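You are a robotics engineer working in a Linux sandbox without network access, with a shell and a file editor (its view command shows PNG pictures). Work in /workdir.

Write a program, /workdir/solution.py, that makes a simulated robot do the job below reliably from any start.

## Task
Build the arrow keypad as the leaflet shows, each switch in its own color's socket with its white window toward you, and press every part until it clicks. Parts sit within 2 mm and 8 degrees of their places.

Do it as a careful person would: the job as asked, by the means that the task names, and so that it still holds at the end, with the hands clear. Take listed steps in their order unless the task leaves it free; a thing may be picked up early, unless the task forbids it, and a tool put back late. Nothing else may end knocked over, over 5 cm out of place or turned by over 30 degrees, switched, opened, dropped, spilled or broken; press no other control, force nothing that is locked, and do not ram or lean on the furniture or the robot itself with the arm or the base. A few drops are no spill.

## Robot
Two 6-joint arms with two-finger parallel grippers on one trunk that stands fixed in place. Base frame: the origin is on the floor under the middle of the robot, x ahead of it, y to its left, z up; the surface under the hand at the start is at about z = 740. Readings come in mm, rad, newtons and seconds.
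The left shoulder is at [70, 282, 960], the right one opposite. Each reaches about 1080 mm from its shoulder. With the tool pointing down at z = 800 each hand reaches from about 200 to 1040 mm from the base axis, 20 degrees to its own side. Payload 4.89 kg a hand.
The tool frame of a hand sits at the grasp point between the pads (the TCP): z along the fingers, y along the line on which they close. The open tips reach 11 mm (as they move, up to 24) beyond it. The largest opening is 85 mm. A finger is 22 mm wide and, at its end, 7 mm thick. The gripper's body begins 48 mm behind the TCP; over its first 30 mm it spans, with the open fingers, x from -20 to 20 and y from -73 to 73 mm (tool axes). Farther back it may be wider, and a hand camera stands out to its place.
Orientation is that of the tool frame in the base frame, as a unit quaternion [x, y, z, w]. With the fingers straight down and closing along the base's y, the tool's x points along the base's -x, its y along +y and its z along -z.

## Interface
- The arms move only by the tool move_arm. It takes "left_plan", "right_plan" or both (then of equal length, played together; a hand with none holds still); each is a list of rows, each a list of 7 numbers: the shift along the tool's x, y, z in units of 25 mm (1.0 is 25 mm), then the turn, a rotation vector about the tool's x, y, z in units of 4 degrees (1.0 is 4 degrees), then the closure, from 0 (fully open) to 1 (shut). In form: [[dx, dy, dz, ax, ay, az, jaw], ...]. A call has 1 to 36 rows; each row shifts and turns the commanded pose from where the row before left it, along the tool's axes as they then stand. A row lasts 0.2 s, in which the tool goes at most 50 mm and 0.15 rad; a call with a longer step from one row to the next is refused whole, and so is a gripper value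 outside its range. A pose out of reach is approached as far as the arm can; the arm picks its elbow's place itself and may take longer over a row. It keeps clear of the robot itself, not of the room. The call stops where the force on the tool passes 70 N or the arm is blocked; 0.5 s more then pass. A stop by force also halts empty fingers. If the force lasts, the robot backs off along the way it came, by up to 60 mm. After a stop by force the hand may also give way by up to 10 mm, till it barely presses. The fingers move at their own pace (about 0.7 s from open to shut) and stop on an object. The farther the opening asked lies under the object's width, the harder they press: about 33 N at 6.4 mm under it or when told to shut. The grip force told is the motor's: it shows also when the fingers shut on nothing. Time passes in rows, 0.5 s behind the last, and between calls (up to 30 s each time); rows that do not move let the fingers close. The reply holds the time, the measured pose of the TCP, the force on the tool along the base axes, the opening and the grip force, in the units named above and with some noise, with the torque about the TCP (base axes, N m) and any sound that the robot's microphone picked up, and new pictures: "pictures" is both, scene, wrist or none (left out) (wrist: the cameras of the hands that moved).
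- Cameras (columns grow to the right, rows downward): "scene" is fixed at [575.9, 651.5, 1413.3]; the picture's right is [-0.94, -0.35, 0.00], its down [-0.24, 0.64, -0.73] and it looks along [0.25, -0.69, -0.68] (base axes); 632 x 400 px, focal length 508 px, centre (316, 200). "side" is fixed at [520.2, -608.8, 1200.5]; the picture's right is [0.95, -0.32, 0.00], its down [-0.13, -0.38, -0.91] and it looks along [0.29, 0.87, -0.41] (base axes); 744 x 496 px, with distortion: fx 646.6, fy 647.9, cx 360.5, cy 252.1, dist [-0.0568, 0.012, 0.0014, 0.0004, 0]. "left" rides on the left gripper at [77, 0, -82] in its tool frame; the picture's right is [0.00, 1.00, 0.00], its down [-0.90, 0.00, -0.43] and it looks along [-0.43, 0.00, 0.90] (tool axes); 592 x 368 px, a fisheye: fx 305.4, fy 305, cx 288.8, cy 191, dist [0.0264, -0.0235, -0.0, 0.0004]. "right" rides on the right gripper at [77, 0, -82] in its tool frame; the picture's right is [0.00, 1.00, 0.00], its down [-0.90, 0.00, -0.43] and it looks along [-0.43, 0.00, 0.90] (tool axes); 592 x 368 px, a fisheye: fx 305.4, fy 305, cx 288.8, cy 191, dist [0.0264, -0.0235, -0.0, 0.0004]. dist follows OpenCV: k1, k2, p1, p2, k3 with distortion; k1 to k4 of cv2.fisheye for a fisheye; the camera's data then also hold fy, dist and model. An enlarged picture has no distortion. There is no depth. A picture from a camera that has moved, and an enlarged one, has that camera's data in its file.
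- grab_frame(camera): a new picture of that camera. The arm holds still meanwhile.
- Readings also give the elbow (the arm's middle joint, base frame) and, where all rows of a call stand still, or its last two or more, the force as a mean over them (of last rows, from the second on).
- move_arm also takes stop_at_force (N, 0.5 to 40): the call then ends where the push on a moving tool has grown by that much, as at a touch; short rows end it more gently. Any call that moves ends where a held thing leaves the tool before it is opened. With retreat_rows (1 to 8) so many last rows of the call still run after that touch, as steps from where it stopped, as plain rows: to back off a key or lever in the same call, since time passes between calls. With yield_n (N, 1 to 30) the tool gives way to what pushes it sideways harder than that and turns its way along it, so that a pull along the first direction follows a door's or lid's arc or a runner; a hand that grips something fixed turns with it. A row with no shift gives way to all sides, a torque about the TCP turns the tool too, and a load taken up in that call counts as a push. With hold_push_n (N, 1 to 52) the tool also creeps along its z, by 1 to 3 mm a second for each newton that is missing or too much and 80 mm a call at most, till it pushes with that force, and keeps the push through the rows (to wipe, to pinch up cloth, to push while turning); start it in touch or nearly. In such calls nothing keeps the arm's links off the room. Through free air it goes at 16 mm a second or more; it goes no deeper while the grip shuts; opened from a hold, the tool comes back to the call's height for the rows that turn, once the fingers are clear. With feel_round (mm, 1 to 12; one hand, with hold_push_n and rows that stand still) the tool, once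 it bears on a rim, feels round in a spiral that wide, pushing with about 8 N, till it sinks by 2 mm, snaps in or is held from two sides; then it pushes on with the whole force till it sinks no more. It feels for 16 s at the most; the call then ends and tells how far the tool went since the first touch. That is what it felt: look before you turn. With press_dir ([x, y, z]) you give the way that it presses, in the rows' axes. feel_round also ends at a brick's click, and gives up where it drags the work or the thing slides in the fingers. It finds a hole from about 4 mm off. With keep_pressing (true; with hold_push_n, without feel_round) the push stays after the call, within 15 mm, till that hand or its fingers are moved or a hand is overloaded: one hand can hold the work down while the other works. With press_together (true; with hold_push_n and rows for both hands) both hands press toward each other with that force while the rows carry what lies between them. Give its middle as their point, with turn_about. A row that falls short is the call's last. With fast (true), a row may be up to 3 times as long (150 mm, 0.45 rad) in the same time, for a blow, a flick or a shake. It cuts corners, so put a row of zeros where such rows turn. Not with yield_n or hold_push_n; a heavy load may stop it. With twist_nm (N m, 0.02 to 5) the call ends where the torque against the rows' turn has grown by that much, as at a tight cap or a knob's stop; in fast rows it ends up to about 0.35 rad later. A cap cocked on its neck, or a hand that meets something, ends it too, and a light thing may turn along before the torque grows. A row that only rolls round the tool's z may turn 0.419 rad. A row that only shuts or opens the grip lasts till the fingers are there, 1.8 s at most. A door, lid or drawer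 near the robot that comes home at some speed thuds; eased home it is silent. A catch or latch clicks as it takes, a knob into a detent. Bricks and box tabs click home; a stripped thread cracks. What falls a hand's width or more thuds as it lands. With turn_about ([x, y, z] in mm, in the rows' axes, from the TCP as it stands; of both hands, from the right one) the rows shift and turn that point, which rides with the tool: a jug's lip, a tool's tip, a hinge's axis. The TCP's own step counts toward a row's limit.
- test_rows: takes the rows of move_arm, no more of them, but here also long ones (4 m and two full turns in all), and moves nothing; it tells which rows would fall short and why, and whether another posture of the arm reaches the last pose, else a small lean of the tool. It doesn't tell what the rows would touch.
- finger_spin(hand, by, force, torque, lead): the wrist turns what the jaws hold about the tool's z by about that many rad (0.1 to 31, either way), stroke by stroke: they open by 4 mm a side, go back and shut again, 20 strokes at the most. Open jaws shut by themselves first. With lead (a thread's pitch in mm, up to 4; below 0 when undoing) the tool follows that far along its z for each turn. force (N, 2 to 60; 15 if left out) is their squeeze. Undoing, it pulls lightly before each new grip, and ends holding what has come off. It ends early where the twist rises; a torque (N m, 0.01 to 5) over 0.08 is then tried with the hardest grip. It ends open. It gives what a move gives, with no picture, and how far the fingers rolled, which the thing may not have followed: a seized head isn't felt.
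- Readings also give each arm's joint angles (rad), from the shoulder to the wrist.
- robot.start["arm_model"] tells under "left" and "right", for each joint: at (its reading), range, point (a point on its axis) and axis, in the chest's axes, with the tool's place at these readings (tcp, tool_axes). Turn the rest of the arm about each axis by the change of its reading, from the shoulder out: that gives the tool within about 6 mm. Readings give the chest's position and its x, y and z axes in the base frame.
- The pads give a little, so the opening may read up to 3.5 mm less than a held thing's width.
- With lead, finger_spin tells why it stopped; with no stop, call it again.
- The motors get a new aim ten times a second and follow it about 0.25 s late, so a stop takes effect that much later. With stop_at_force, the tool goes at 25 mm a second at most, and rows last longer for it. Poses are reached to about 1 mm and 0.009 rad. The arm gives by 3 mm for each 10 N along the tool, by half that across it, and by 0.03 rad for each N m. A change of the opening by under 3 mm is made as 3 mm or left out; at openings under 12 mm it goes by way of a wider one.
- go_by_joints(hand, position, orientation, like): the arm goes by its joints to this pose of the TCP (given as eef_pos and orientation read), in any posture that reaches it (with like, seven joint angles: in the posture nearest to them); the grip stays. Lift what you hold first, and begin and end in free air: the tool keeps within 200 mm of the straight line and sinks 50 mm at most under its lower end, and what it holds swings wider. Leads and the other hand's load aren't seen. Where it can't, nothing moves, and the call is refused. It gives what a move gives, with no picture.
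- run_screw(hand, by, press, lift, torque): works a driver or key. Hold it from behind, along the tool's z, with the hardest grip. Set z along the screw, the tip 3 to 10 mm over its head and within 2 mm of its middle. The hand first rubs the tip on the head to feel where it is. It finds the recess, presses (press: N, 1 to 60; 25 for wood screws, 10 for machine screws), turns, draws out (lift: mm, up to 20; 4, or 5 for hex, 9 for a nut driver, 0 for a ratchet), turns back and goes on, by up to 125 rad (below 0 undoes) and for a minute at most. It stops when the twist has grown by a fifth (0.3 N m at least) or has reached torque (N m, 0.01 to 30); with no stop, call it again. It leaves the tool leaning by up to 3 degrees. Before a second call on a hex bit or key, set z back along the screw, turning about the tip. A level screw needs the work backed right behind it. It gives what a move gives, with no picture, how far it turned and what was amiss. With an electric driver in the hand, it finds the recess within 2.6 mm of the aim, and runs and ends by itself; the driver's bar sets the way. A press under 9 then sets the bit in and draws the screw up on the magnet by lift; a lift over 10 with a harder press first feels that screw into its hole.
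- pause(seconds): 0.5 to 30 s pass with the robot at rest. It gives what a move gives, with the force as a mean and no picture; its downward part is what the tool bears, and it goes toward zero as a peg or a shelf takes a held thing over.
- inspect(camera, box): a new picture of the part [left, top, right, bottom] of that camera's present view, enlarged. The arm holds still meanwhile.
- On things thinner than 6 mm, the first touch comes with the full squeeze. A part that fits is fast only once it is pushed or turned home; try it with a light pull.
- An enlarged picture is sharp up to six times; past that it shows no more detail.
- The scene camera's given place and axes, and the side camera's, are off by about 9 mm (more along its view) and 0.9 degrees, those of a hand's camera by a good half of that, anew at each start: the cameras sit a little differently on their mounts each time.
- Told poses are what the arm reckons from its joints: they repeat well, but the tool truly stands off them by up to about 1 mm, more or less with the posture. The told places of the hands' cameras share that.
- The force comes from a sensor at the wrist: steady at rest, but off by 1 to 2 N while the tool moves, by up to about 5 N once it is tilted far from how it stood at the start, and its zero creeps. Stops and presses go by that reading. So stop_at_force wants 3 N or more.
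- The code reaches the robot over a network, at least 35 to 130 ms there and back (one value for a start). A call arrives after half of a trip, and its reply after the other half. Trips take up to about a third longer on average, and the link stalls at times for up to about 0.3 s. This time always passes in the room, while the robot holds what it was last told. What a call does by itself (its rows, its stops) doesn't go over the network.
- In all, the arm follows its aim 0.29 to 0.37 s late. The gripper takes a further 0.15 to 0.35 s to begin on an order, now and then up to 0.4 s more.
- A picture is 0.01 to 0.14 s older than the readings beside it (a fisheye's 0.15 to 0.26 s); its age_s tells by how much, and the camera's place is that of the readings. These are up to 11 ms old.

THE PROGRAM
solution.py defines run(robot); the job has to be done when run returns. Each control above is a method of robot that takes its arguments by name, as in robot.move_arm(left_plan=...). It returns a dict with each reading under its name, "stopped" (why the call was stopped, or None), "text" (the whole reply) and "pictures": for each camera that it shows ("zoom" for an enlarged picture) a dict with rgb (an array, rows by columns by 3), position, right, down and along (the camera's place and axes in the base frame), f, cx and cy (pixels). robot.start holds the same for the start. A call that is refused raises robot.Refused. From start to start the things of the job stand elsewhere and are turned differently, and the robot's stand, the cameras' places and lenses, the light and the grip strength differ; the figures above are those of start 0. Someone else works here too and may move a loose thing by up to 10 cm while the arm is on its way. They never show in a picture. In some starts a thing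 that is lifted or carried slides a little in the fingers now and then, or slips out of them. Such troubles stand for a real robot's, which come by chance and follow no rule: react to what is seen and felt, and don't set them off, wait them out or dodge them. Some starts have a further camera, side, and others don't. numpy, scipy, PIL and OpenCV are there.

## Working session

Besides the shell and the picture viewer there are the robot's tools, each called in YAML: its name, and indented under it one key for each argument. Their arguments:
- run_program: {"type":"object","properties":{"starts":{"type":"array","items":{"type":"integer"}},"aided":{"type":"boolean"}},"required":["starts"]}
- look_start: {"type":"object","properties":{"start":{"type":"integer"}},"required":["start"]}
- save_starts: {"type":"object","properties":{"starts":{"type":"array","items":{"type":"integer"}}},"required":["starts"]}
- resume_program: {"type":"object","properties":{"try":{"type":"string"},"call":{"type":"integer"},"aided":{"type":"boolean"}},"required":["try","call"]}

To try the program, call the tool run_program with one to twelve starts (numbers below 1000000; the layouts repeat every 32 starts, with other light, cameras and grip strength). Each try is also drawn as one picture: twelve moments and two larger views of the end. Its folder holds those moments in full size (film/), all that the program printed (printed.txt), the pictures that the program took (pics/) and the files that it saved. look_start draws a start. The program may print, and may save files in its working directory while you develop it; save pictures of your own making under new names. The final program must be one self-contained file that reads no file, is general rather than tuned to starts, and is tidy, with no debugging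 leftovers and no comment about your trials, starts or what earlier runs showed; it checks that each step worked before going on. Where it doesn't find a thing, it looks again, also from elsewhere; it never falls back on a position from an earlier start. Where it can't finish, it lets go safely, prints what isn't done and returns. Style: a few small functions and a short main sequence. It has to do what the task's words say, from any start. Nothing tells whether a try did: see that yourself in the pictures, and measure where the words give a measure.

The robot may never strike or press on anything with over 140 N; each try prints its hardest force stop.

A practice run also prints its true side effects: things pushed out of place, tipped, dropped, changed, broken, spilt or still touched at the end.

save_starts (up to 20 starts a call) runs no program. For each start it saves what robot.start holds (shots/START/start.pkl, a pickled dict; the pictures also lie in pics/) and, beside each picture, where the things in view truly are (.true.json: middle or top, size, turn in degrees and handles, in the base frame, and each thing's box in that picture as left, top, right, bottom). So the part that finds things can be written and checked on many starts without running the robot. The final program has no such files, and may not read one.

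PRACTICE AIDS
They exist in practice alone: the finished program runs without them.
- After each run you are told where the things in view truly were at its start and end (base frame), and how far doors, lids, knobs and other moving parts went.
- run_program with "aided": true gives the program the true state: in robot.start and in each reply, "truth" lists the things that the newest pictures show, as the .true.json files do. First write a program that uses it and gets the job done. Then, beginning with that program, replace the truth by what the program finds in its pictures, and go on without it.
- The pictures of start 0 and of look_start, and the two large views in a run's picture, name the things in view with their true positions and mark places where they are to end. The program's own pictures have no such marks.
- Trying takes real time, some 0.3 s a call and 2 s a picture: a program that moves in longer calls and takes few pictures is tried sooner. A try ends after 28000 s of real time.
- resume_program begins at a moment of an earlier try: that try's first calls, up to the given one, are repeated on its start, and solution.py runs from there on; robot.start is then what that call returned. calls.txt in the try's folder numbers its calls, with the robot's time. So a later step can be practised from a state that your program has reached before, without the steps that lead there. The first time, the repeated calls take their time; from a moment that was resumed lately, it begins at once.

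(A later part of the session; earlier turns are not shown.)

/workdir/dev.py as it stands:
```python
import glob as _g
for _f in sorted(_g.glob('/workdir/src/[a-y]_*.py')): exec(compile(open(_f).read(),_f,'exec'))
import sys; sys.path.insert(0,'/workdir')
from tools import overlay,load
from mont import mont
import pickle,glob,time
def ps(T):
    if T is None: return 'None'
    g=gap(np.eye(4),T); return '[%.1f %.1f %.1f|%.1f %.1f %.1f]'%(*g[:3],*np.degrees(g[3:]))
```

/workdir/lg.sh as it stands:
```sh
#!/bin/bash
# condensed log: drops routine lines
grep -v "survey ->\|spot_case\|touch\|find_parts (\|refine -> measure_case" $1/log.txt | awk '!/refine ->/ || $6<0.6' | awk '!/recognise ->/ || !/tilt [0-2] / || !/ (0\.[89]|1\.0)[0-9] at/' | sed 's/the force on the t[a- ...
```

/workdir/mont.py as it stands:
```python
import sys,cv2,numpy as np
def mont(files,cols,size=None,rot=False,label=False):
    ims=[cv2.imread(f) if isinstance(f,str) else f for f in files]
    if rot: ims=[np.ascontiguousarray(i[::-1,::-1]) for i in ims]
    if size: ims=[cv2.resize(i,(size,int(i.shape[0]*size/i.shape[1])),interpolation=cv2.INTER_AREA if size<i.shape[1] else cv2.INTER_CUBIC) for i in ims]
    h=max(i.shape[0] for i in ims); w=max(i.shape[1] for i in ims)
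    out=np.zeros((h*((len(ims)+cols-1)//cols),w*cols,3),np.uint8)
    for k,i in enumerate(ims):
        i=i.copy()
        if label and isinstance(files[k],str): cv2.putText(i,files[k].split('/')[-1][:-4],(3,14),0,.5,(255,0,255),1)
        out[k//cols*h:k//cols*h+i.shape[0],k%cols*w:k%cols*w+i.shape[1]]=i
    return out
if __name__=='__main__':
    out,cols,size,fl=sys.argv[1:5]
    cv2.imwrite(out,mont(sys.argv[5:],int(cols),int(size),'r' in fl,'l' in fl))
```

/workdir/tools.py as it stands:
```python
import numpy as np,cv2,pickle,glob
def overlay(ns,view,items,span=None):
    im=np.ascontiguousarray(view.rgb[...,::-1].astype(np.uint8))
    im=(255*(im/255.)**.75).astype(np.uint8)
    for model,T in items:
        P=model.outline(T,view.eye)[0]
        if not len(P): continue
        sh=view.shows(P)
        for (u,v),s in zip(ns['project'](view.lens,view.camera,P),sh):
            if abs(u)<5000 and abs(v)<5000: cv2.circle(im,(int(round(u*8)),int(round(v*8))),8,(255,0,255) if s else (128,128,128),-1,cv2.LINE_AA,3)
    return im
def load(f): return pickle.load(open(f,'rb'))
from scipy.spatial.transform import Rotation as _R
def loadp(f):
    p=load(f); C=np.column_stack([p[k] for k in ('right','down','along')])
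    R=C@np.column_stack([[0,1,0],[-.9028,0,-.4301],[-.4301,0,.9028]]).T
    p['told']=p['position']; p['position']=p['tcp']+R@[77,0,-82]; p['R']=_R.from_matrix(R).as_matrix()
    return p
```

```bash
cd /workdir && for s in 1 3 12; do echo "## $s"; ./lg.sh runs/016_start$s 120 | grep -v "pick -> w\|find_parts -> .*missing \[\]\|press.*snap\|mount ====\| H -> -\?0\.[0-4]\|push_in.*w[12][05789]\.[0-9] F.*rel \[[^ ]* [^ ]* [01]\.\|pick .*slack 18 lean 0\|locate\|measure_case"; done; python3 mont.py v/a.png 4 450 l runs/016_start28/k022*.jpg runs/016_start28/k035*.jpg runs/016_start28/k036*.jpg runs/016_start28/k037*.jpg runs/016_start28/k039*.jpg runs/016_start28/k044*.jpg runs/016_start28/k047*.jpg runs/016_start28/k023*.jpg
```

```text
## 1
 227  push_in r [True, 32] w26.0 F[-1  0 15] rel [-0.6 0.3 5.0|0.3 0.2 -0.0]  
 242  push_in r [True, 32] w26.0 F[-5 -2 17] rel [0.1 0.2 4.5|-0.0 0.1 0.0]  
 246  push_in r [True, 32] w26.0 F[-2  1 14] rel [-0.1 0.2 2.7|-0.0 0.1 0.0]  
 251  push_in r [True, 32] w26.0 F[ 1 -2 10] rel [0.3 0.0 3.3|0.3 -0.2 0.0]  
 258  sight_case found 0.46 d[2.2 -0.0 -0.1|0.0 -0.1 -0.0] k025
 258  sight_case found 0.26 d[-3.8 5.1 1.5|0.3 -0.2 1.6] k026
 258  sight_case found 0.47 d[-4.2 0.0 -0.1|0.0 -0.0 0.0] k027
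 258  sight_case found 0.15 d[-1.8 -7.4 0.8|0.1 -0.1 -7.1] k028
 266  push_in r [True, 32] w26.0 F[-4 -2 16] rel [-0.4 0.3 4.4|0.0 0.2 0.1]  
 273  push_in r [True, 32] w26.0 F[-2  2 12] rel [-0.3 -0.0 3.4|0.2 0.0 0.1]  
 279  push_in r [True, 32] w26.0 F[ 0 -2 12] rel [0.9 0.3 3.2|0.5 -0.1 -0.1]  
 298  push_in r [20, 2] w26.0 F[ 0 -1  0] rel [2.0 -1.0 2.3|2.1 0.1 -1.0] STOP: 2 : it sank and bears a 
 369  push_in l [True, 32] w20.9 F[-3  2 15] rel [0.0 0.7 3.3|0.0 -0.3 -0.0]  
 375  push_in l [True, 32] w20.9 F[-4  2 14] rel [-0.2 -0.4 3.7|0.2 0.2 -0.0]  
 381  push_in l [True, 32] w20.9 F[-3  2 13] rel [-0.8 -0.7 4.1|0.2 0.2 -0.0]  
 393  push_in l [True, 32] w20.9 F[ 0  0 15] rel [0.2 0.1 3.1|0.3 0.3 -0.4]  
 407  push_in l [True, 32] w20.9 F[-1  0 14] rel [-0.1 0.3 3.2|0.3 -0.2 0.0]  
 412  push_in l [True, 32] w20.9 F[-3  2 12] rel [-0.6 -0.5 3.5|0.3 0.4 0.0]  
 418  push_in l [True, 32] w20.9 F[-3  4 12] rel [-1.9 -0.9 3.9|0.3 0.6 0.1]  
 437  sight_case found 0.38 d[-1.3 2.9 -0.4|-0.1 0.1 1.1] k046
 438  sight_case found 0.28 d[5.3 7.5 -0.4|0.0 0.1 1.3] k047
 438  sight_case found 0.27 d[-3.7 7.5 -0.4|0.1 0.1 1.3] k050
 439  sight_case found 0.04 d[-0.5 0.4 0.1|0.0 -0.0 5.9] k053
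 439  sight_case found 0.26 d[-0.4 3.0 -0.3|-0.1 0.0 1.1] k054
 439  sight_case found 0.21 d[5.5 -6.0 -0.1|-0.0 -0.0 1.1] k055
 440  H -> 1.18
 463  moving_grip -> blue switch ok
 463  pick blue switch left w16 slack 18 lean 6 roll 14
 479  set_down [544. 204. 748.] tilt 0 lean 6
 486   set_down l [3] w15.5 F[1 1 1] at [542. 203. 769.] miss 1.1 STOP: 8 : force 
 539  moving_grip -> red switch ok
 539  pick red switch left w16 slack 18 lean 12 roll -12
 550  set_down [664. -84. 748.] tilt 0 lean 12
 556   set_down l [3] w15.5 F[1 1 3] at [660. -82. 768.] miss 0.7  
 611  held change [-0.0 0.2 0.3|1.5 1.4 -0.4] True
 669  held change [-0.2 0.2 -0.2|2.5 0.6 0.1] True
 702  moving_grip -> red keycap ok
 702  pick red keycap left w18 slack 18 lean 12 roll -19
 710  set_down [658. -90. 740.] tilt 0 lean 12
 717   set_down l [3] w18.1 F[2 1 2] at [662. -89. 766.] miss 1.3 STOP: 9 : force 
 741  held change [-0.1 -0.5 -0.4|-2.9 0.4 0.1] True
 746  push_in r [True, 32] w17.6 F[-2 -1  7] rel [0.1 -0.0 2.4|0.0 0.1 0.1]  
 777  moving_grip -> yellow keycap ok
 786  set_down [538. 210. 740.] tilt 0 lean 0
 791   held change [-0.2 0.4 0.5|2.1 0.5 -0.4] True
 794   set_down l [3] w17.6 F[1 1 1] at [537. 208. 767.] miss 1.5 STOP: 7 : force 
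 819  push_in l [True, 32] w18.1 F[-1  0  7] rel [-0.2 0.4 2.0|-0.1 -0.2 0.0]  
 833  inspect_seat found 0.59 d[-0.0 -0.0 -0.0|0.0 0.0 0.0] k107
 940 END sim time 1176.2 not done []
## 3
 194 pick case left w42 slack 18 lean 5 roll 69
 207 set_down [ 388. -186.  760.] tilt 0 lean 0
 213  set_down l [3] w42.4 F[ 1  0 -2] at [ 419. -184.  784.] miss 1.7 STOP: 8 : force 
 247  push_in r [True, 32] w26.0 F[-2 -2 14] rel [0.2 0.2 -0.1|0.0 -0.1 0.1]  heard: snap
 269  push_in r [True, 32] w20.8 F[-6 -5 27] rel [0.2 0.7 4.4|0.6 -0.2 -0.2]  
 272  push_in r [True, 32] w0.0 F[0 0 1] rel [0.2 -0.0 6.8|-0.1 -0.1 -0.2] STOP: 2 : the held thing left 
 278  still_holds -> LOST w0.0
 278  insert -> FAILED
 302    recognise -> controller 0.91 at [ 389. -129.  774.] tilt 4 yaw -91 of 1 k030
 302  pick controller left w21 slack 18 lean 4 roll -47
 341   recognise -> controller 0.80 at [ 389. -125.  774.] tilt 4 yaw -91 of 1 k032
 341  H -> 4.06
 355  inspect_seat found 0.49 d[0.0 -0.1 -0.3|-0.0 -0.3 -0.1] k034
 374  moving_grip -> blue switch ok
 374  pick blue switch right w16 slack 18 lean 12 roll -153
 383  set_down [ 544. -186.  758.] tilt 0 lean 12
 395   set_down r [3] w15.6 F[0 0 0] at [ 544. -190.  780.] miss 1.8 STOP: 10 : force 
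 471  insert -> FAILED
 471  set_down [ 502. -234.  758.] tilt 0 lean 0
 480   set_down r [3] w15.6 F[1 0 1] at [ 502. -234.  782.] miss 1.9 STOP: 7 : force 
 555  travel l [] w0.0 F[-1  0 -1] at [406. -23. 830.] miss 180.9 STOP: 10 : the held thing lef 
 555  lift_over -> FAILED left [358.8 -196.1 807.8|1.6 180.0 0.3]
 555  still_holds -> LOST w0.0
 555  insert -> FAILED
 620  held change [0.0 -0.2 -0.1|-1.8 0.6 0.0] True
 667  inspect_seat found 0.59 d[-0.0 0.0 -0.0|-0.1 -0.0 -0.2] k079
 698  inspect_seat found 0.59 d[-0.0 -0.0 0.1|0.1 -0.0 0.0] k084
 757 END sim time 1008.0 not done []
## 12
 121  recognise -> green keycap 0.76 at [669. 241. 748.] tilt 105 yaw 168 of 2 k007
 148  recognise -> controller 0.78 at [672.  23. 752.] tilt 15 yaw -68 of 1 k011
 191  recognise -> red keycap 0.91 at [931. -37. 752.] tilt 47 yaw 114 of 1 k015
 198  recognise -> blue keycap 0.86 at [945. 160. 748.] tilt 105 yaw 9 of 1 k016
 226 set_down [520.  24. 760.] tilt 0 lean 0
 233  set_down l [3] w42.5 F[ 0  0 -2] at [552.  26. 783.] miss 0.7  
 264  push_in r [True, 32] w25.8 F[-4 -3 25] rel [-0.0 0.4 5.6|0.2 -0.0 -0.2]  
 265  push_in r [] w25.8 F[ 0 -1 -3] rel [0.4 -0.2 5.5|0.0 -0.2 -0.0]  heard: snap
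 274  pick controller right w21 slack 18 lean 15 roll 5
 300  inspect_seat found 0.59 d[-0.0 0.0 0.3|0.2 0.2 0.9] k030
 325  held change [1.9 0.0 -1.7|-0.9 -20.9 0.4] True
 325  insert -> FAILED
 325  set_down [700.  12. 758.] tilt 0 lean 21
 335   held change [-1.4 0.0 2.4|-0.6 22.0 -0.6] True
 340   set_down l [3] w15.6 F[0 0 1] at [700.  12. 781.] miss 0.5  
 413  inspect_seat found 0.59 d[-0.0 -0.0 0.0|-0.0 -0.1 0.0] k045
 468  push_in l [True, 32] w15.6 F[-1  1  4] rel [-0.0 0.3 2.2|-0.1 -0.1 -0.1]  
 501  moving_grip -> blue keycap ok
 501  pick blue keycap left w18 slack 18 lean 3 roll -17
 513  set_down [719.  14. 760.] tilt 105 lean 3
 520   set_down l [3] w18.0 F[0 0 1] at [718.  14. 777.] miss 0.4 STOP: 10 : force 
 530   recognise -> blue keycap 0.95 at [724.  12. 758.] tilt 105 yaw -21 of 1 k059
 546  moving_grip -> blue keycap ok
 546  pick blue keycap right w18 slack 18 lean 33 roll -147
 557  set_down [725.  11. 752.] tilt 12 lean 60
 565   sight_load found 0.56 d[0.3 -0.2 -0.0|0.2 -0.2 -0.7] k062
 568   set_down r [3] w18.0 F[ 3 -2  1] at [733.  -4. 772.] miss 2.2 STOP: 8 : force 
 593  push_in r [True, 32] w17.7 F[-2 -2 10] rel [-0.2 -0.1 2.7|-0.3 0.1 -0.2]  
 626  moving_grip -> red keycap ok
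 626  pick red keycap right w18 slack 18 lean 15 roll -5
 634   pick found 0.24 d[-0.2 0.5 0.1|0.1 0.1 -0.0] k070
 639   recognise -> red keycap 0.86 at [939. -33. 749.] tilt 106 yaw 17 of 1 k071
 655  moving_grip -> red keycap ok
 655  pick red keycap right w18 slack 12 lean 14 roll -1
 666  set_down [724.  -2. 760.] tilt 106 lean 14
 673   set_down r [3] w18.0 F[0 0 0] at [731.  -0. 780.] miss 1.6 STOP: 7 : force 
 681   recognise -> red keycap 0.93 at [731.  -0. 758.] tilt 105 yaw 16 of 1 k075
 697  moving_grip -> red keycap ok
 697  pick red keycap left w18 slack 18 lean 21 roll 148
 707  set_down [729.  -2. 754.] tilt 24 lean 60
 712   sight_load found 0.58 d[0.2 0.2 -0.1|-0.1 -0.3 -0.2] k078
 716   set_down l [3] w18.0 F[-1  6 -4] at [722. -15. 771.] miss 1.1 STOP: 9 : force 
 753  pick yellow keycap left w18 slack 12 lean 0 roll 1
 801  moving_grip -> green keycap ok
 801  pick green keycap left w18 slack 18 lean 33 roll 8
 814  set_down [729. -13. 752.] tilt 12 lean 60
 822   set_down l [3] w18.0 F[-1  6 -3] at [720. -29. 771.] miss 1.0 STOP: 9 : force 
 893  pick front knob left w20 slack 12 lean 0 roll 2
 929 END sim time 1266.7 not done []
```

View /workdir/v/a.png

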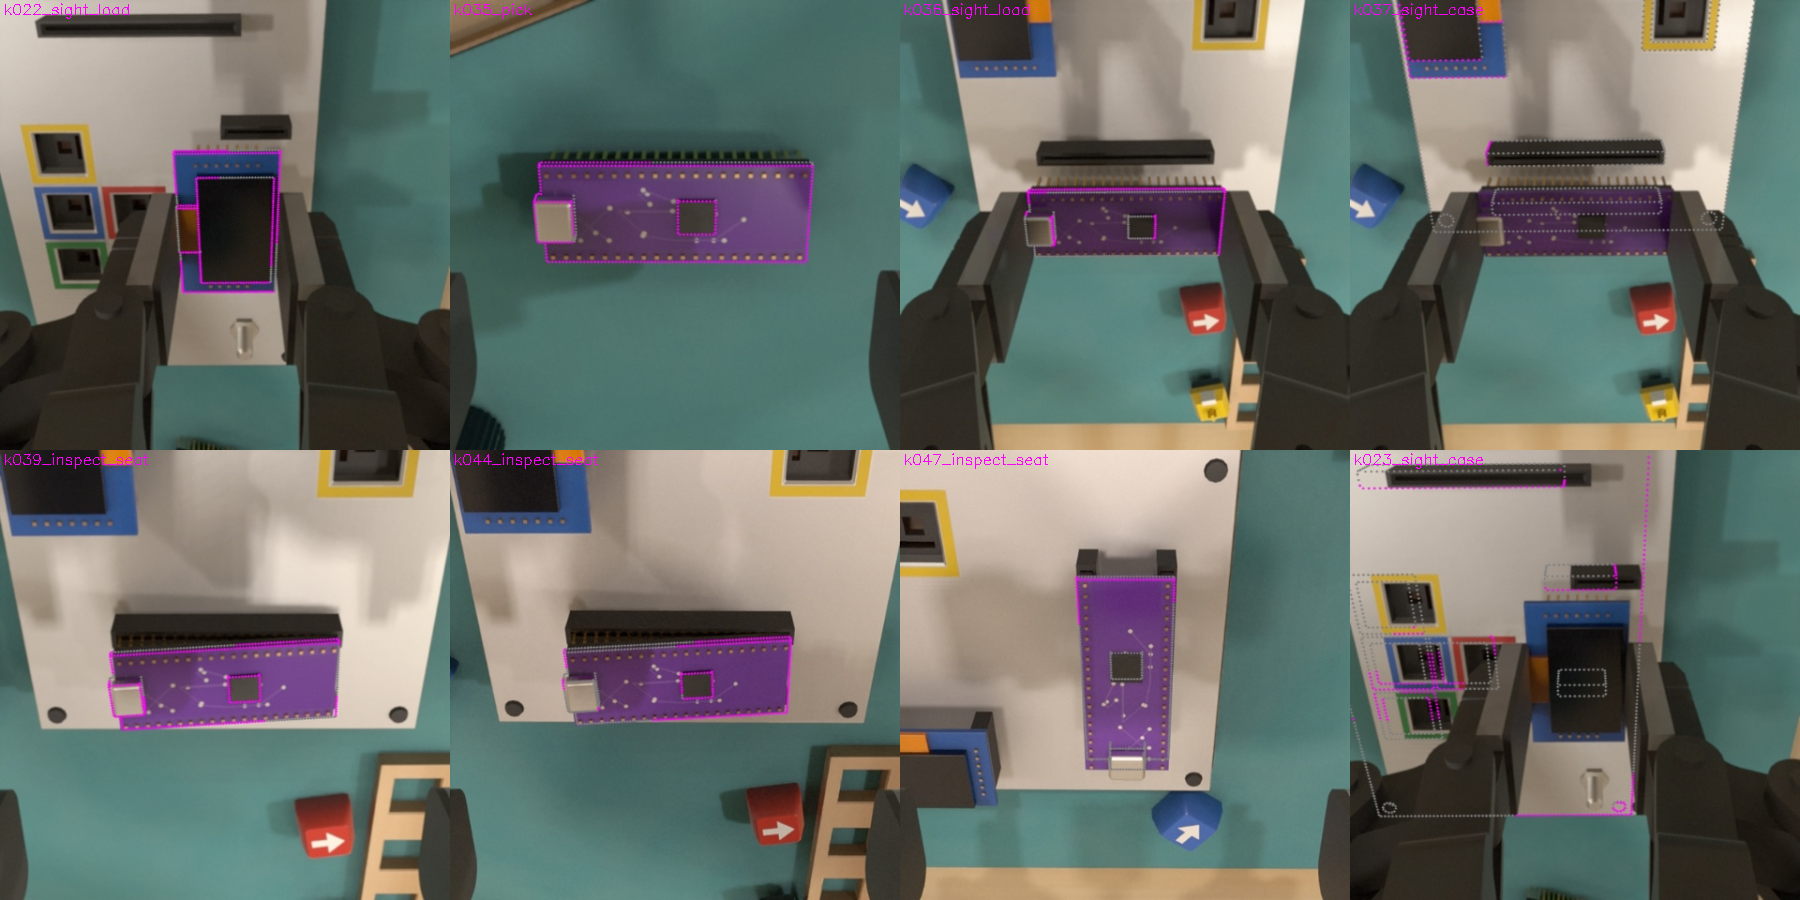

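```bash
cd /workdir; wc -l src/*.py dev.py trace.py; cat src/a_geom.py src/b_kit.py
```

```text
  150 src/a_geom.py
   55 src/b_kit.py
  278 src/c_vision.py
  148 src/d_hand.py
   70 src/e_parts.py
  288 src/f_bench.py
  354 src/g_actions.py
    9 dev.py
  101 trace.py
 1453 total
import itertools
import re

import cv2
import numpy as np
from scipy.spatial import ConvexHull
from scipy.spatial.transform import Rotation

X, Y, Z = np.eye(3)
TABLE, MAT = 740.0, 750.0


# ---------------------------------------------------------------- poses (4 x 4, mm)

def shift(x=0.0, y=0.0, z=0.0):
    T = np.eye(4)
    T[:3, 3] = x, y, z
    return T


def turn(axis, degrees):
    T = np.eye(4)
    T[:3, :3] = cv2.Rodrigues(np.radians(degrees) * np.asarray(axis, float))[0]
    return T


def inv(T):
    return np.linalg.inv(T)


def apply(T, points):
    return np.asarray(points, float) @ T[:3, :3].T + T[:3, 3]


def rotated(T):
    """The turn of a pose without its shift."""
    return shift(*-T[:3, 3]) @ T


def unit(v):
    return v / (np.linalg.norm(v, axis=-1, keepdims=True) + 1e-12)


def nudge(T, step):
    """T shifted by step[:3] and turned about its own origin by step[3:] (rad), in base axes."""
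    out = shift(*(T[:3, 3] + step[:3]))
    out[:3, :3] = cv2.Rodrigues(step[3:])[0] @ T[:3, :3]
    return out


def gap(A, B):
    """The step that nudges A onto B."""
    return np.r_[B[:3, 3] - A[:3, 3], Rotation.from_matrix(B[:3, :3] @ A[:3, :3].T).as_rotvec()]


def apart(A, B):
    """Distance (mm) and angle (degrees) between two poses."""
    step = gap(A, B)
    return np.linalg.norm(step[:3]), np.degrees(np.linalg.norm(step[3:]))


def angle(a, b):
    return np.degrees(np.arccos(np.clip(unit(a) @ unit(b), -1, 1)))


def tilt_of(T):
    return angle(T[:3, 2], Z)


def yaw_of(T):
    return np.degrees(np.arctan2(T[1, 0] - T[0, 1], T[0, 0] + T[1, 1]))


# ---------------------------------------------------------------- shapes

def box(x0, x1, y0, y1, z0, z1):
    return np.array(list(itertools.product((x0, x1), (y0, y1), (z0, z1))), float)


def squares(*levels, bevel=0.0):
    """A stack of (half width, height) squares, with cut corners."""
    return np.array([(sx * (w - a), sy * (w - b), z) for w, z in levels for a, b in ((bevel, 0), (0, bevel))
                     for sx in (-1, 1) for sy in (-1, 1)], float)


def discs(*levels, at=(0, 0), sides=24):
    """A stack of (radius, height) circles."""
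    angles = np.arange(sides) * 2 * np.pi / sides
    return np.array([(at[0] + r * np.cos(a), at[1] + r * np.sin(a), z) for r, z in levels for a in angles])


class Model:
    """A rigid thing made of convex pieces, each given as (colour, corners)."""

    def __init__(self, pieces, spacing=0.7):
        self.pieces = pieces
        self.colours = np.array([colour for colour, _ in pieces] + ["none"])
        self.corners = np.vstack([corners for _, corners in pieces])
        self.centre = (self.corners.min(0) + self.corners.max(0)) / 2
        self.radius = np.linalg.norm(self.corners - self.centre, axis=1).max()
        planes, edges = [], []
        for index, (_, corners) in enumerate(pieces):
            hull = ConvexHull(corners)
            normals = hull.equations[:, :3]
            planes.append(np.unique(hull.equations.round(5) + 0.0, axis=0))
            for face, k in itertools.product(range(len(normals)), range(3)):
                other = hull.neighbors[face, k]
                if other > face and normals[face] @ normals[other] < 0.9999:
                    a, b = corners[np.delete(hull.simplices[face], k)]
                    count = int(round(np.linalg.norm(b - a) / spacing))
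                    edges += [np.r_[a + (b - a) * (i + 0.5) / count, unit(b - a), normals[face], normals[other], index]
                              for i in range(count)]
        self.planes = np.vstack(planes).astype(np.float32)
        self.first_plane = np.cumsum([0] + [len(p) for p in planes[:-1]])
        self.edges = np.array(edges).reshape(-1, 13)

    def distance(self, T, points):
        """Roughly how far each point lies outside the thing (below 0: inside)."""
        heights = self.planes[:, :3] @ apply(inv(T), points).T + self.planes[:, 3:]
        return np.maximum.reduceat(heights, self.first_plane).min(0)

    def cast(self, T, eye, targets):
        """For each ray from eye through a target: the piece met first (-1 for none) and its distance."""
        back = inv(T)
        eye = apply(back, eye)
        rays = unit(apply(back, targets) - eye)
        near = np.sum((self.centre - eye) ** 2) - (rays @ (self.centre - eye)) ** 2 < self.radius ** 2
        slope = self.planes[:, :3] @ rays[near].T.astype(np.float32) + 1e-9
        reach = -(self.planes[:, :3] @ eye.astype(np.float32) + self.planes[:, 3])[:, None] / slope
        enter = np.maximum.reduceat(np.where(slope < 0, reach, 0), self.first_plane)
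        leave = np.minimum.reduceat(np.where(slope > 0, reach, np.inf), self.first_plane)
        enter[enter >= leave] = np.inf
        piece, distance = np.full(len(rays), -1), np.full(len(rays), np.inf)
        piece[near], distance[near] = enter.argmin(0), enter.min(0)
        return np.where(np.isfinite(distance), piece, -1), distance

    def outline(self, T, eye):
        """Points on the visible colour borders and creases, with outward normals and the colours on both sides."""
        ray = self.edges[:, :3] - apply(inv(T), eye)
        first, second = (ray * self.edges[:, 6:9]).sum(1), (ray * self.edges[:, 9:12]).sum(1)
        crease = (first < 0) & (second < 0) & ((self.edges[:, 6:9] * self.edges[:, 9:12]).sum(1) < 0.5)
        use = (first * second < 0) | crease
        edges, crease = self.edges[use], crease[use]
        normal = unit(np.cross(edges[:, 3:6], ray[use]))
        normal *= np.where((normal * (edges[:, 6:9] + edges[:, 9:12])).sum(1) < 0, -1, 1)[:, None]
        points, normal = apply(T, edges[:, :3]), normal @ T[:3, :3].T
        inner, outer = self.cast(T, eye, np.vstack([points - 0.15 * normal, points + 0.35 * normal]))[0].reshape(2, -1)
        keep = (inner == edges[:, 12]) & np.where(crease, outer == inner, self.colours[inner] != self.colours[outer])
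        keep &= self.colours[inner] != "rough"
        return points[keep], normal[keep], self.colours[inner[keep]], self.colours[outer[keep]]


# ---------------------------------------------------------------- the kit (X right, Y back, Z up, as on the leaflet)

SOCKETS = {"blue": (12, -30), "red": (12, -8), "yellow": (-10, -30), "green": (34, -30)}
ARROWS = {"blue": 180, "red": 0, "yellow": 90, "green": -90}
SHAFTS = (64, 28), (64, -12)
DISPLAY_AT, CONTROLLER_AT = (-2, 31), (-60, 0)
STRIPS = [box(x - 2.2, x + 2.2, y - half, y + half, 0, 8.5)
          for x, y, half in ((-68.89, 0, 26.8), (-51.11, 0, 26.8), (-21, 31, 10.25), (17, 31, 7.7))]
CASE_HEIGHT, BARE_PLATE = 20, (-26, -5, 0)


def case_pieces():
    pieces = [("white", box(-84, 84, -50, 50, -0.1, 0)), ("rough", box(-86, 86, -52, 52, -CASE_HEIGHT, -0.1))]
    for colour, place in SOCKETS.items():
        pieces += [(colour, squares((10.4, 0), (10.4, 0.02)) + (*place, 0)),
                   ("white", squares((8, 0), (8, 0.04)) + (*place, 0)),
                   ("rough", squares((7, 0), (7, 0.06)) + (*place, 0))]
    pieces += [("black", strip) for strip in STRIPS]
    pieces += [("black", discs((2.5, 0), (2.5, 0.5), at=at, sides=12)) for at in itertools.product((-79, 79), (-45, 45))]
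    return pieces + [("rough", discs((3, 0), (3, 13), at=at, sides=8)) for at in SHAFTS]


def switch_pieces(colour):
    return [(colour, squares((7.8, 0), (7.8, 2.5), (5.92, 6.7))),
            (colour, box(-2, 2, -0.6, 0.6, 6, 10.3)), (colour, box(-0.6, 0.6, -2, 2, 6, 10.3)),
            ("white", box(-3.05, 3.05, -7.25, -4.55, 2.5, 6.85)),
            ("black", squares((6.97, 0), (6.97, -3.1), (5.7, -5))),
            ("rough", discs((2, -4), (2, -7.3), (1.2, -8.3), sides=8))]


def keycap_pieces(colour):
    head = np.array([(x, y, z) for x, y in ((-4.5, 0), (4.5, 0), (0, 5.25)) for z in (11.99, 12.15)])
    arrow = [apply(turn(Z, ARROWS[colour]), corners) for corners in (head, box(-1.33, 1.33, -5, 0, 11.99, 12.15))]
    return ([(colour, squares((8.95, 0), (8.95, 4), (6.67, 12), bevel=0.9))]
            + [("black" if colour == "yellow" else "white", corners) for corners in arrow])


def knob_pieces():
    return [("black", discs((9.6, 0.05), (10, 0.6), (10, 15.2), (9.6, 15.8))), ("bore", discs((3.1, 0), (3.1, 1), sides=12))]


def display_pieces():
    return [("blue", box(-22, 22, -13, 13, 0, 1.5)), ("blue", box(-16.45, 16.45, -7.45, 11.45, 1, 3.9)),
            ("black", box(-16.5, 16.5, -7.5, 11.5, 3.85, 3.95)), ("orange", box(-7, 7, -13.1, -7.5, 1.5, 2.8)),
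            ("rough", box(-20.3, -17.8, -8.9, 8.9, -2.5, 0)), ("rough", box(17.8, 20.3, -6.4, 6.4, -2.5, 0)),
            ("rough", box(-19.4, -18.7, -8, 8, -8.4, 0)), ("rough", box(18.7, 19.4, -5.4, 5.4, -8.4, 0))]


def controller_pieces():
    return [("purple", box(-10.5, 10.5, -25.6, 25.6, 0, 1.5)), ("black", box(-3.6, 3.6, -7.6, -0.4, 1, 2.6)),
            ("silver", box(-4.35, 4.35, 19.5, 26.5, 1, 4.4))] + [
        ("rough", box(x - half, x + half, -24.1 - half, 24.1 + half, -depth, 0))
        for x in (-8.89, 8.89) for half, depth in ((1.27, 2.5), (0.35, 8.4))]
```

```bash
cd /workdir; cat src/g_actions.py
```

```text
# ---------------------------------------------------------------- choosing grips

HOVER, RELEASE, INSIDE = 35, 5, 2.6


def slack_at(bench, hand, tool, width, part):
    """How much wider than width the fingers may be on their way to a grip; 0 if they can't get there."""
    way, slack = [tool @ shift(z=-back) for back in (0, 8, 20, HOVER)], 0
    for wider in (5, 8, 12, 18) if bench.fits(hand, [tool, shift(z=25) @ tool], width, part) else ():
        if not bench.fits(hand, way, width + wider, part):
            break
        slack = wider
    return slack


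def seat_for(bench, hand, part, grip, width):
    """The part's pose on the case, if the hand can bring it there in this grip."""
    seats = [bench.case.pose @ part.seat @ turn(Z, spin) for spin in range(0, 360, 30 if part.round else 360)]
    seats = [seat for seat in seats
             if bench.fits(hand, [seat @ shift(z=z) @ grip for z in (2.5, 8, HOVER)], width + RELEASE, part)]
    return min(seats, key=lambda seat: abs(hand.roll(seat @ grip) - hand.roll(bench.case.pose @ turn(Z, 90) @ DOWN)),
               default=None)


def direct_grip(bench, part):
    """The best (hand, grip, width, slack) that takes the part straight to its seat, or None."""
    options = []
    for hand, (grip, width) in itertools.product(bench.hands, part.straight_grips() if tilt_of(part.pose) < 60 else ()):
        slack = slack_at(bench, hand, part.pose @ grip, width, part)
        seat = seat_for(bench, hand, part, grip, width) if slack else None
        if seat is not None:
            rolls = abs(hand.roll(part.pose @ grip)) + abs(hand.roll(seat @ grip))
            merit = (2 * min(slack, 12) - 0.02 * rolls - 0.3 * width + 2 * (hand is bench.busy)
                     - 40 * max(hand.stretch(seat @ grip) - 0.85, 0) - 8 * part.tried.count((hand, str(grip))))
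            options.append(((hand, grip, width, slack), merit))
    return best_of(options)[0] if options else None


def resting(part, attitude):
    """The part's pose when it lies in this attitude on z = 0, with its middle over the origin."""
    return shift(*-apply(attitude, part.model.centre)[:2], -apply(attitude, part.model.corners)[:, 2].min()) @ attitude


def resting_place(bench, hand, part, grip, width, rest, spots):
    """A pose on one of the free spots at which the hand can leave the part, or None."""
    for spot in spots:
        poses = [shift(*spot) @ turn(Z, heading) @ rest for heading in range(0, 360, 30)]
        for T in sorted(poses, key=lambda T: hand.stretch(T @ grip) + abs(hand.roll(T @ grip)) / 1000):
            if slack_at(bench, hand, T @ grip, width, part) >= 8:
                return T
    return None


def moving_grip(bench, part):
    """The best (hand, grip, width, slack) and free pose that leave the part more upright or more at hand, or None."""
    spots, options = bench.free_spots((2 * part.model.radius,) * 2, part.centre, part), []
    floor = apply(part.pose, part.model.corners)[:, 2].min()
    tilts = [tilt for tilt in part.rests if tilt < max(tilt_of(part.pose) - 30, 1)]
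    for grip, width, cover in [(*straight, 1.2) for straight in part.straight_grips()] + list(part.slanted_grips()):
        balls, radii = gripper_balls(width + RELEASE)
        balls = apply(grip, balls)
        if (apply(part.pose, balls)[:, 2] - radii).min() < floor - 0.5 or (part.pose @ grip)[2, 2] > -0.4:
            continue
        rests = [(rank, turn(grip[:3, 1], sign * tilt)) for rank, tilt in enumerate(tilts) for sign in (1, -1)]
        for rank, attitude in rests + [(len(tilts) + 1, rotated(part.pose))]:
            rest = resting(part, attitude)
            if (apply(rest, balls)[:, 2] - radii).min() > -0.5:
                lean = max(angle((T @ grip)[:3, 2], -Z) for T in (part.pose, rest))
                options.append((25 * rank + 0.5 * lean - 60 * cover + 0.3 * width, len(options), grip, width, rest))
                break
    hands = sorted(bench.hands, key=lambda hand: hand is not bench.nearest_hand(part.centre))
    for (_, _, grip, width, rest), hand in itertools.product(sorted(options), hands):
        slack = (hand, str(grip)) not in part.tried and slack_at(bench, hand, part.pose @ grip, width, part)
        place = resting_place(bench, hand, part, grip, width, rest, spots) if slack else None
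        if place is not None:
            return (hand, grip, width, slack), place
    return None


# ---------------------------------------------------------------- handling

def pick(bench, part, hand, grip, width, slack):
    """Grips the part and lifts it. Returns whether it is in the hand."""
    sure = bool(part.tried)
    part.tried.append((hand, str(grip)))
    hand.open_to(width + min(slack, 11))
    if not bench.travel(hand, part.pose @ grip @ shift(z=-HOVER)):
        return False
    view = bench.view(hand, apply(part.pose, (*part.middle, 4)), min(part.model.radius + 12, 70))
    T, found = refine([view], part.model, part.pose, (2, 1.2, 0.7, 0.5), (0.7, 1))
    if found > 0.45:
        part.pose = T
    elif not sure:
        return False
    if hand.move(part.pose @ grip, step=15, stop_at_force=6):
        hand.grip(width + 2)
        hand.grip(0)
        if -1.7 < hand.opening - width < 1:
            x, _, z = (inv(hand.pose) @ part.pose @ grip)[:3, 3]
            hand.load, hand.held, part.pose = part, shift(x, 0, z) @ inv(grip), None
            hand.move(shift(z=25) @ hand.aim, step=10)
            return still_holds(hand, width)
        hand.grip(width + slack / 2 + 2.5)
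    hand.move(hand.aim @ shift(z=-HOVER), step=15)
    return False


def still_holds(hand, width):
    """Whether the load is still between the fingers; if not, the hand is free again."""
    if hand.opening < width - 6:
        hand.load = None
    return bool(hand.load)


def let_go(hand, wider=RELEASE):
    """Opens gently, notes where the part was left, and draws back."""
    part, hand.load = hand.load, None
    part.pose, width = hand.pose @ hand.held, hand.opening
    for opening in sorted({RELEASE - 1.5, wider}):
        hand.grip(width + opening)
    hand.move(hand.aim @ shift(z=-HOVER), step=8)


def sight_load(hand, view):
    """Measures in a view how the load sits in the fingers. Returns whether it was made out."""
    model, guess = hand.load.model, view.tool @ hand.held
    T, found = refine([view], model, guess, (2, 1.2, 0.7, 0.5, 0.5), (1, 2))
    if found < 0.7:
        pads = view.tool @ shift(z=18)
        slid = [pads @ shift(x, 0, z) @ turn(Y, pitch) @ inv(pads) @ guess
                for x, z in ((0, 0), (0, 3), (3, 0), (-3, 0), (0, 6)) for pitch in (0, -15, 15)]
        other, more = best_of(refine([view], model, start, (3, 2, 1.2, 0.7, 0.5), (2, 6)) for start in slid)
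        if more > found + 0.12:
            T, found = other, more
    if found > 0.35:
        hand.held = inv(view.tool) @ T
    return found > 0.35


def set_down(bench, hand, place, width):
    """Lowers the load to a free pose till it touches, and lets go. Returns whether it got there."""
    if not (bench.travel(hand, shift(z=25) @ place @ inv(hand.held)) and still_holds(hand, width)):
        return False
    if hand.load is not bench.case:
        sight_load(hand, bench.view(hand, apply(hand.pose @ hand.held, hand.load.model.centre), 45))
    tool = place @ inv(hand.held)
    if hand.move(shift(z=6) @ tool, step=10, stop_at_force=6):
        hand.move(shift(z=-0.8) @ tool, step=1, stop_at_force=3)
    if hand.pose[2, 3] > tool[2, 3] + 8:
        hand.move(shift(z=25) @ hand.aim, step=10)
        return False
    let_go(hand, 8)
    return True


def unload(bench, hand):
    """Leaves the load, if there is one, on a free spot."""
    for attempt in range(3):
        if hand.load and still_holds(hand, 10):
            part, grip, width = hand.load, inv(hand.held), hand.opening
            spots = bench.free_spots((2 * part.model.radius,) * 2, hand.pose[:3, 3], part)[attempt:]
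            rests = [resting(part, turn(grip[:3, 1], tilt)) for tilt in sorted(range(-180, 180, 15), key=abs)]
            places = (resting_place(bench, hand, part, grip, width, rest, spots) for rest in rests)
            place = next((place for place in places if place is not None), None)
            if place is not None:
                set_down(bench, hand, place, width)
    if hand.load:
        raise Unfinished(f"there is no place to put the {hand.load.name}")


# ---------------------------------------------------------------- building

def sight_case(bench, view):
    """Corrects the case's pose from a close view. Returns whether it was made out."""
    model, pose = bench.case.model, bench.case.pose
    T, found = refine([view], model, pose, (3, 2, 1.2, 0.7, 0.5, 0.5), ((2, 2, 1), (0.3, 0.3, 2)))
    if found < 0.55:
        T, found = best_of(refine([view], model, shift(x, y) @ pose, (8, 6, 4, 3, 2, 1.2, 0.7, 0.5), ((9, 9, 1), (0.3, 0.3, 9)))
                           for x in (-9, 0, 9) for y in (-9, 0, 9))
    if found > 0.55:
        bench.case.pose = T
    return found > 0.55


def push_in(hand, seat, feel):
    """Pushes the load into its socket, stepping aside where it catches. Returns whether it went in."""
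    part, aside = hand.load, np.zeros(3)

    def tool_at(height):
        return shift(*aside) @ seat @ shift(z=height) @ inv(hand.held)

    def height():
        return (inv(seat) @ hand.pose @ hand.held)[2, 3]

    for _ in range(3):
        hand.move(tool_at(part.entry + 1.5), step=6)
        free = hand.force
        hand.move(tool_at(part.aim), step=1.5, pressing=True, stop_at_force=32)
        sideways = (hand.force - free) * (1, 1, 0)
        if height() < INSIDE or np.linalg.norm(sideways) < 2:
            break
        aside += 0.5 * unit(sideways)
    hand.move(hand.pose, step=3)
    if height() > INSIDE and feel:
        hand.play([hand.aim] * 2, hold_push_n=20, feel_round=2)
        hand.aim = hand.pose
    return height() < INSIDE


def insert(bench, hand, width):
    """Guides the load into its socket and lets go. Returns whether it is in."""
    part = hand.load
    for attempt in range(4):
        seat = seat_for(bench, hand, part, inv(hand.held), width)
        arrived = seat is not None and bench.travel(hand, seat @ shift(z=part.entry + 11) @ inv(hand.held))
        if not (still_holds(hand, width) and arrived):
            return False
        view, held, on_case = bench.view(hand, apply(seat, 10 * Z), 55), hand.held, inv(bench.case.pose) @ seat
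        sight_load(hand, view)
        if not sight_case(bench, view):
            bench.refind_case(hand)
        elif max(apart(held, hand.held)) < 3 or attempt:
            if push_in(hand, bench.case.pose @ on_case, attempt > 1) and still_holds(hand, width):
                let_go(hand)
                return True
            hand.move(hand.aim @ shift(z=-14), step=7)
    return False


def press(bench, part, force):
    """Presses the part, which stands in its socket, with the closed fingertips."""
    tops = [(hand, part.pose @ shift(z=part.top + tip_of(0)) @ turn(Z, spin) @ DOWN)
            for hand in bench.hands for spin in range(0, 360, 90)]
    tops = [(hand, top) for hand, top in tops if bench.fits(hand, [top @ shift(z=1), top @ shift(z=-HOVER)], 0, part)]
    if tops:
        hand, top = min(tops, key=lambda option: (option[0] is not bench.busy, apart(option[0].aim, option[1])[1]))
        hand.open_to(0)
        if bench.travel(hand, top @ shift(z=-15)) and hand.move(top @ shift(z=-3), step=10, stop_at_force=8):
            hand.move(top @ shift(z=4 + force / 2), step=1.5, pressing=True, stop_at_force=force)
        hand.move(top @ shift(z=-HOVER), step=15)


def height_in_socket(bench, part):
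    """How far the part stands above its seat, or None if it isn't in its socket the right way round."""
    T = inv(bench.case.pose @ part.seat) @ part.pose
    if np.hypot(*T[:2, 3]) < 2 and tilt_of(T) < 10 and (part.round or abs(yaw_of(T)) < 8) and T[2, 3] < part.entry:
        return T[2, 3]
    return None


def inspect_seat(bench, part):
    """Looks at the part in its socket. Returns whether it was made out there."""
    hand = bench.busy
    views = bench.look(hand, part.centre, 50, (35,), but=part)
    if not views or not sight_case(bench, views[0]):
        return False
    seat = bench.case.pose @ part.seat @ turn(Z, part.round * yaw_of(inv(bench.case.pose) @ part.pose))
    part.pose, found = refine(views, part.model, seat, (3, 2, 1.2, 0.7, 0.5), ((0.1, 0.1, 3), 1))
    return found > 0.4


def clicks(bench):
    return sum(hand.clicks for hand in bench.hands)


def rearrange(bench, part):
    """Puts the part, or else a neighbour that is in the way, on a free spot, as upright as it can."""
    bench.find_parts()
    if part.pose is None:
        return
    near = [(np.linalg.norm(other.centre - part.centre) - other.model.radius, other)
            for other in bench.parts if other.pose is not None and not other.done]
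    for distance, thing in sorted(near, key=lambda pair: (pair[1] is not part, pair[0])):
        plan = distance < part.model.radius + 40 and moving_grip(bench, thing)
        if plan:
            (hand, _, width, _), place = plan
            if pick(bench, thing, *plan[0]):
                set_down(bench, hand, place, width)
            return unload(bench, hand)
    raise Unfinished("the fingers can't get at it")


def bring(bench, part):
    """Takes the part to its socket, or else to a better place to take it from. Returns whether it is in its socket."""
    plan = direct_grip(bench, part)
    if not plan:
        rearrange(bench, part)
        return False
    done = pick(bench, part, *plan) and insert(bench, plan[0], plan[2])
    unload(bench, plan[0])
    return done


def mount(bench, part):
    """Gets one part home, from wherever it lies."""
    if part.needs and not part.needs.done:
        raise Unfinished(f"the {part.needs.name} is missing")
    heard, presses = clicks(bench), 0
    for attempt in range(12):
        if attempt or part.tried or part.pose is None:
            bench.locate(part)
        if height_in_socket(bench, part) is None:
            heard, presses = clicks(bench), 0
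            if not bring(bench, part):
                continue
        if clicks(bench) == heard or presses:
            press(bench, part, 36 if presses else 26)
        presses += 1
        height = height_in_socket(bench, part) if inspect_seat(bench, part) else None
        if height is not None and height < 1.2 and (clicks(bench) > heard or presses > 1):
            return bench.case.take(part)
    raise Unfinished("it didn't go home")


def square_case(bench):
    """Sees that the case lies flat, faces the robot and is in reach; else moves it to a free spot."""
    case, facing = bench.case, turn(Z, -90)
    for attempt in range(5):
        in_reach = all(any(seat_for(bench, hand, part, *grip) is not None for hand in bench.hands
                           for grip in part.straight_grips()) for part in bench.parts)
        if tilt_of(case.pose) < 0.8 and abs(yaw_of(inv(facing) @ case.pose)) < 5 and in_reach:
            return
        places = [shift(*spot + CASE_HEIGHT * Z) @ facing for spot in bench.free_spots((104, 172), case.centre, case)]
        for place, hand, (grip, width) in itertools.product(places[attempt // 2:], bench.hands, case.straight_grips()):
            slack = min(slack_at(bench, hand, T @ grip, width, case) for T in (case.pose, place))
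            if slack:
                if pick(bench, case, hand, grip, width, slack):
                    set_down(bench, hand, place, width)
                unload(bench, hand)
                break
        bench.refind_case(bench.busy)


def run(robot):
    bench = Bench(robot)
    try:
        bench.find_case(calibrate=True)
        bench.find_parts()
        square_case(bench)
        for part in bench.parts:
            try:
                mount(bench, part)
            except Unfinished as trouble:
                print(f"The {part.name} is not mounted: {trouble}.")
                for hand in bench.hands:
                    unload(bench, hand)
    except (Unfinished, robot.Refused) as trouble:
        print(f"Stopped: {trouble}.")
    for hand in bench.hands:
        bench.park(hand)
    missing = [part.name for part in bench.parts if not part.done]
    print("Not done: " + ", ".join(missing) if missing else "The keypad is built.")
```

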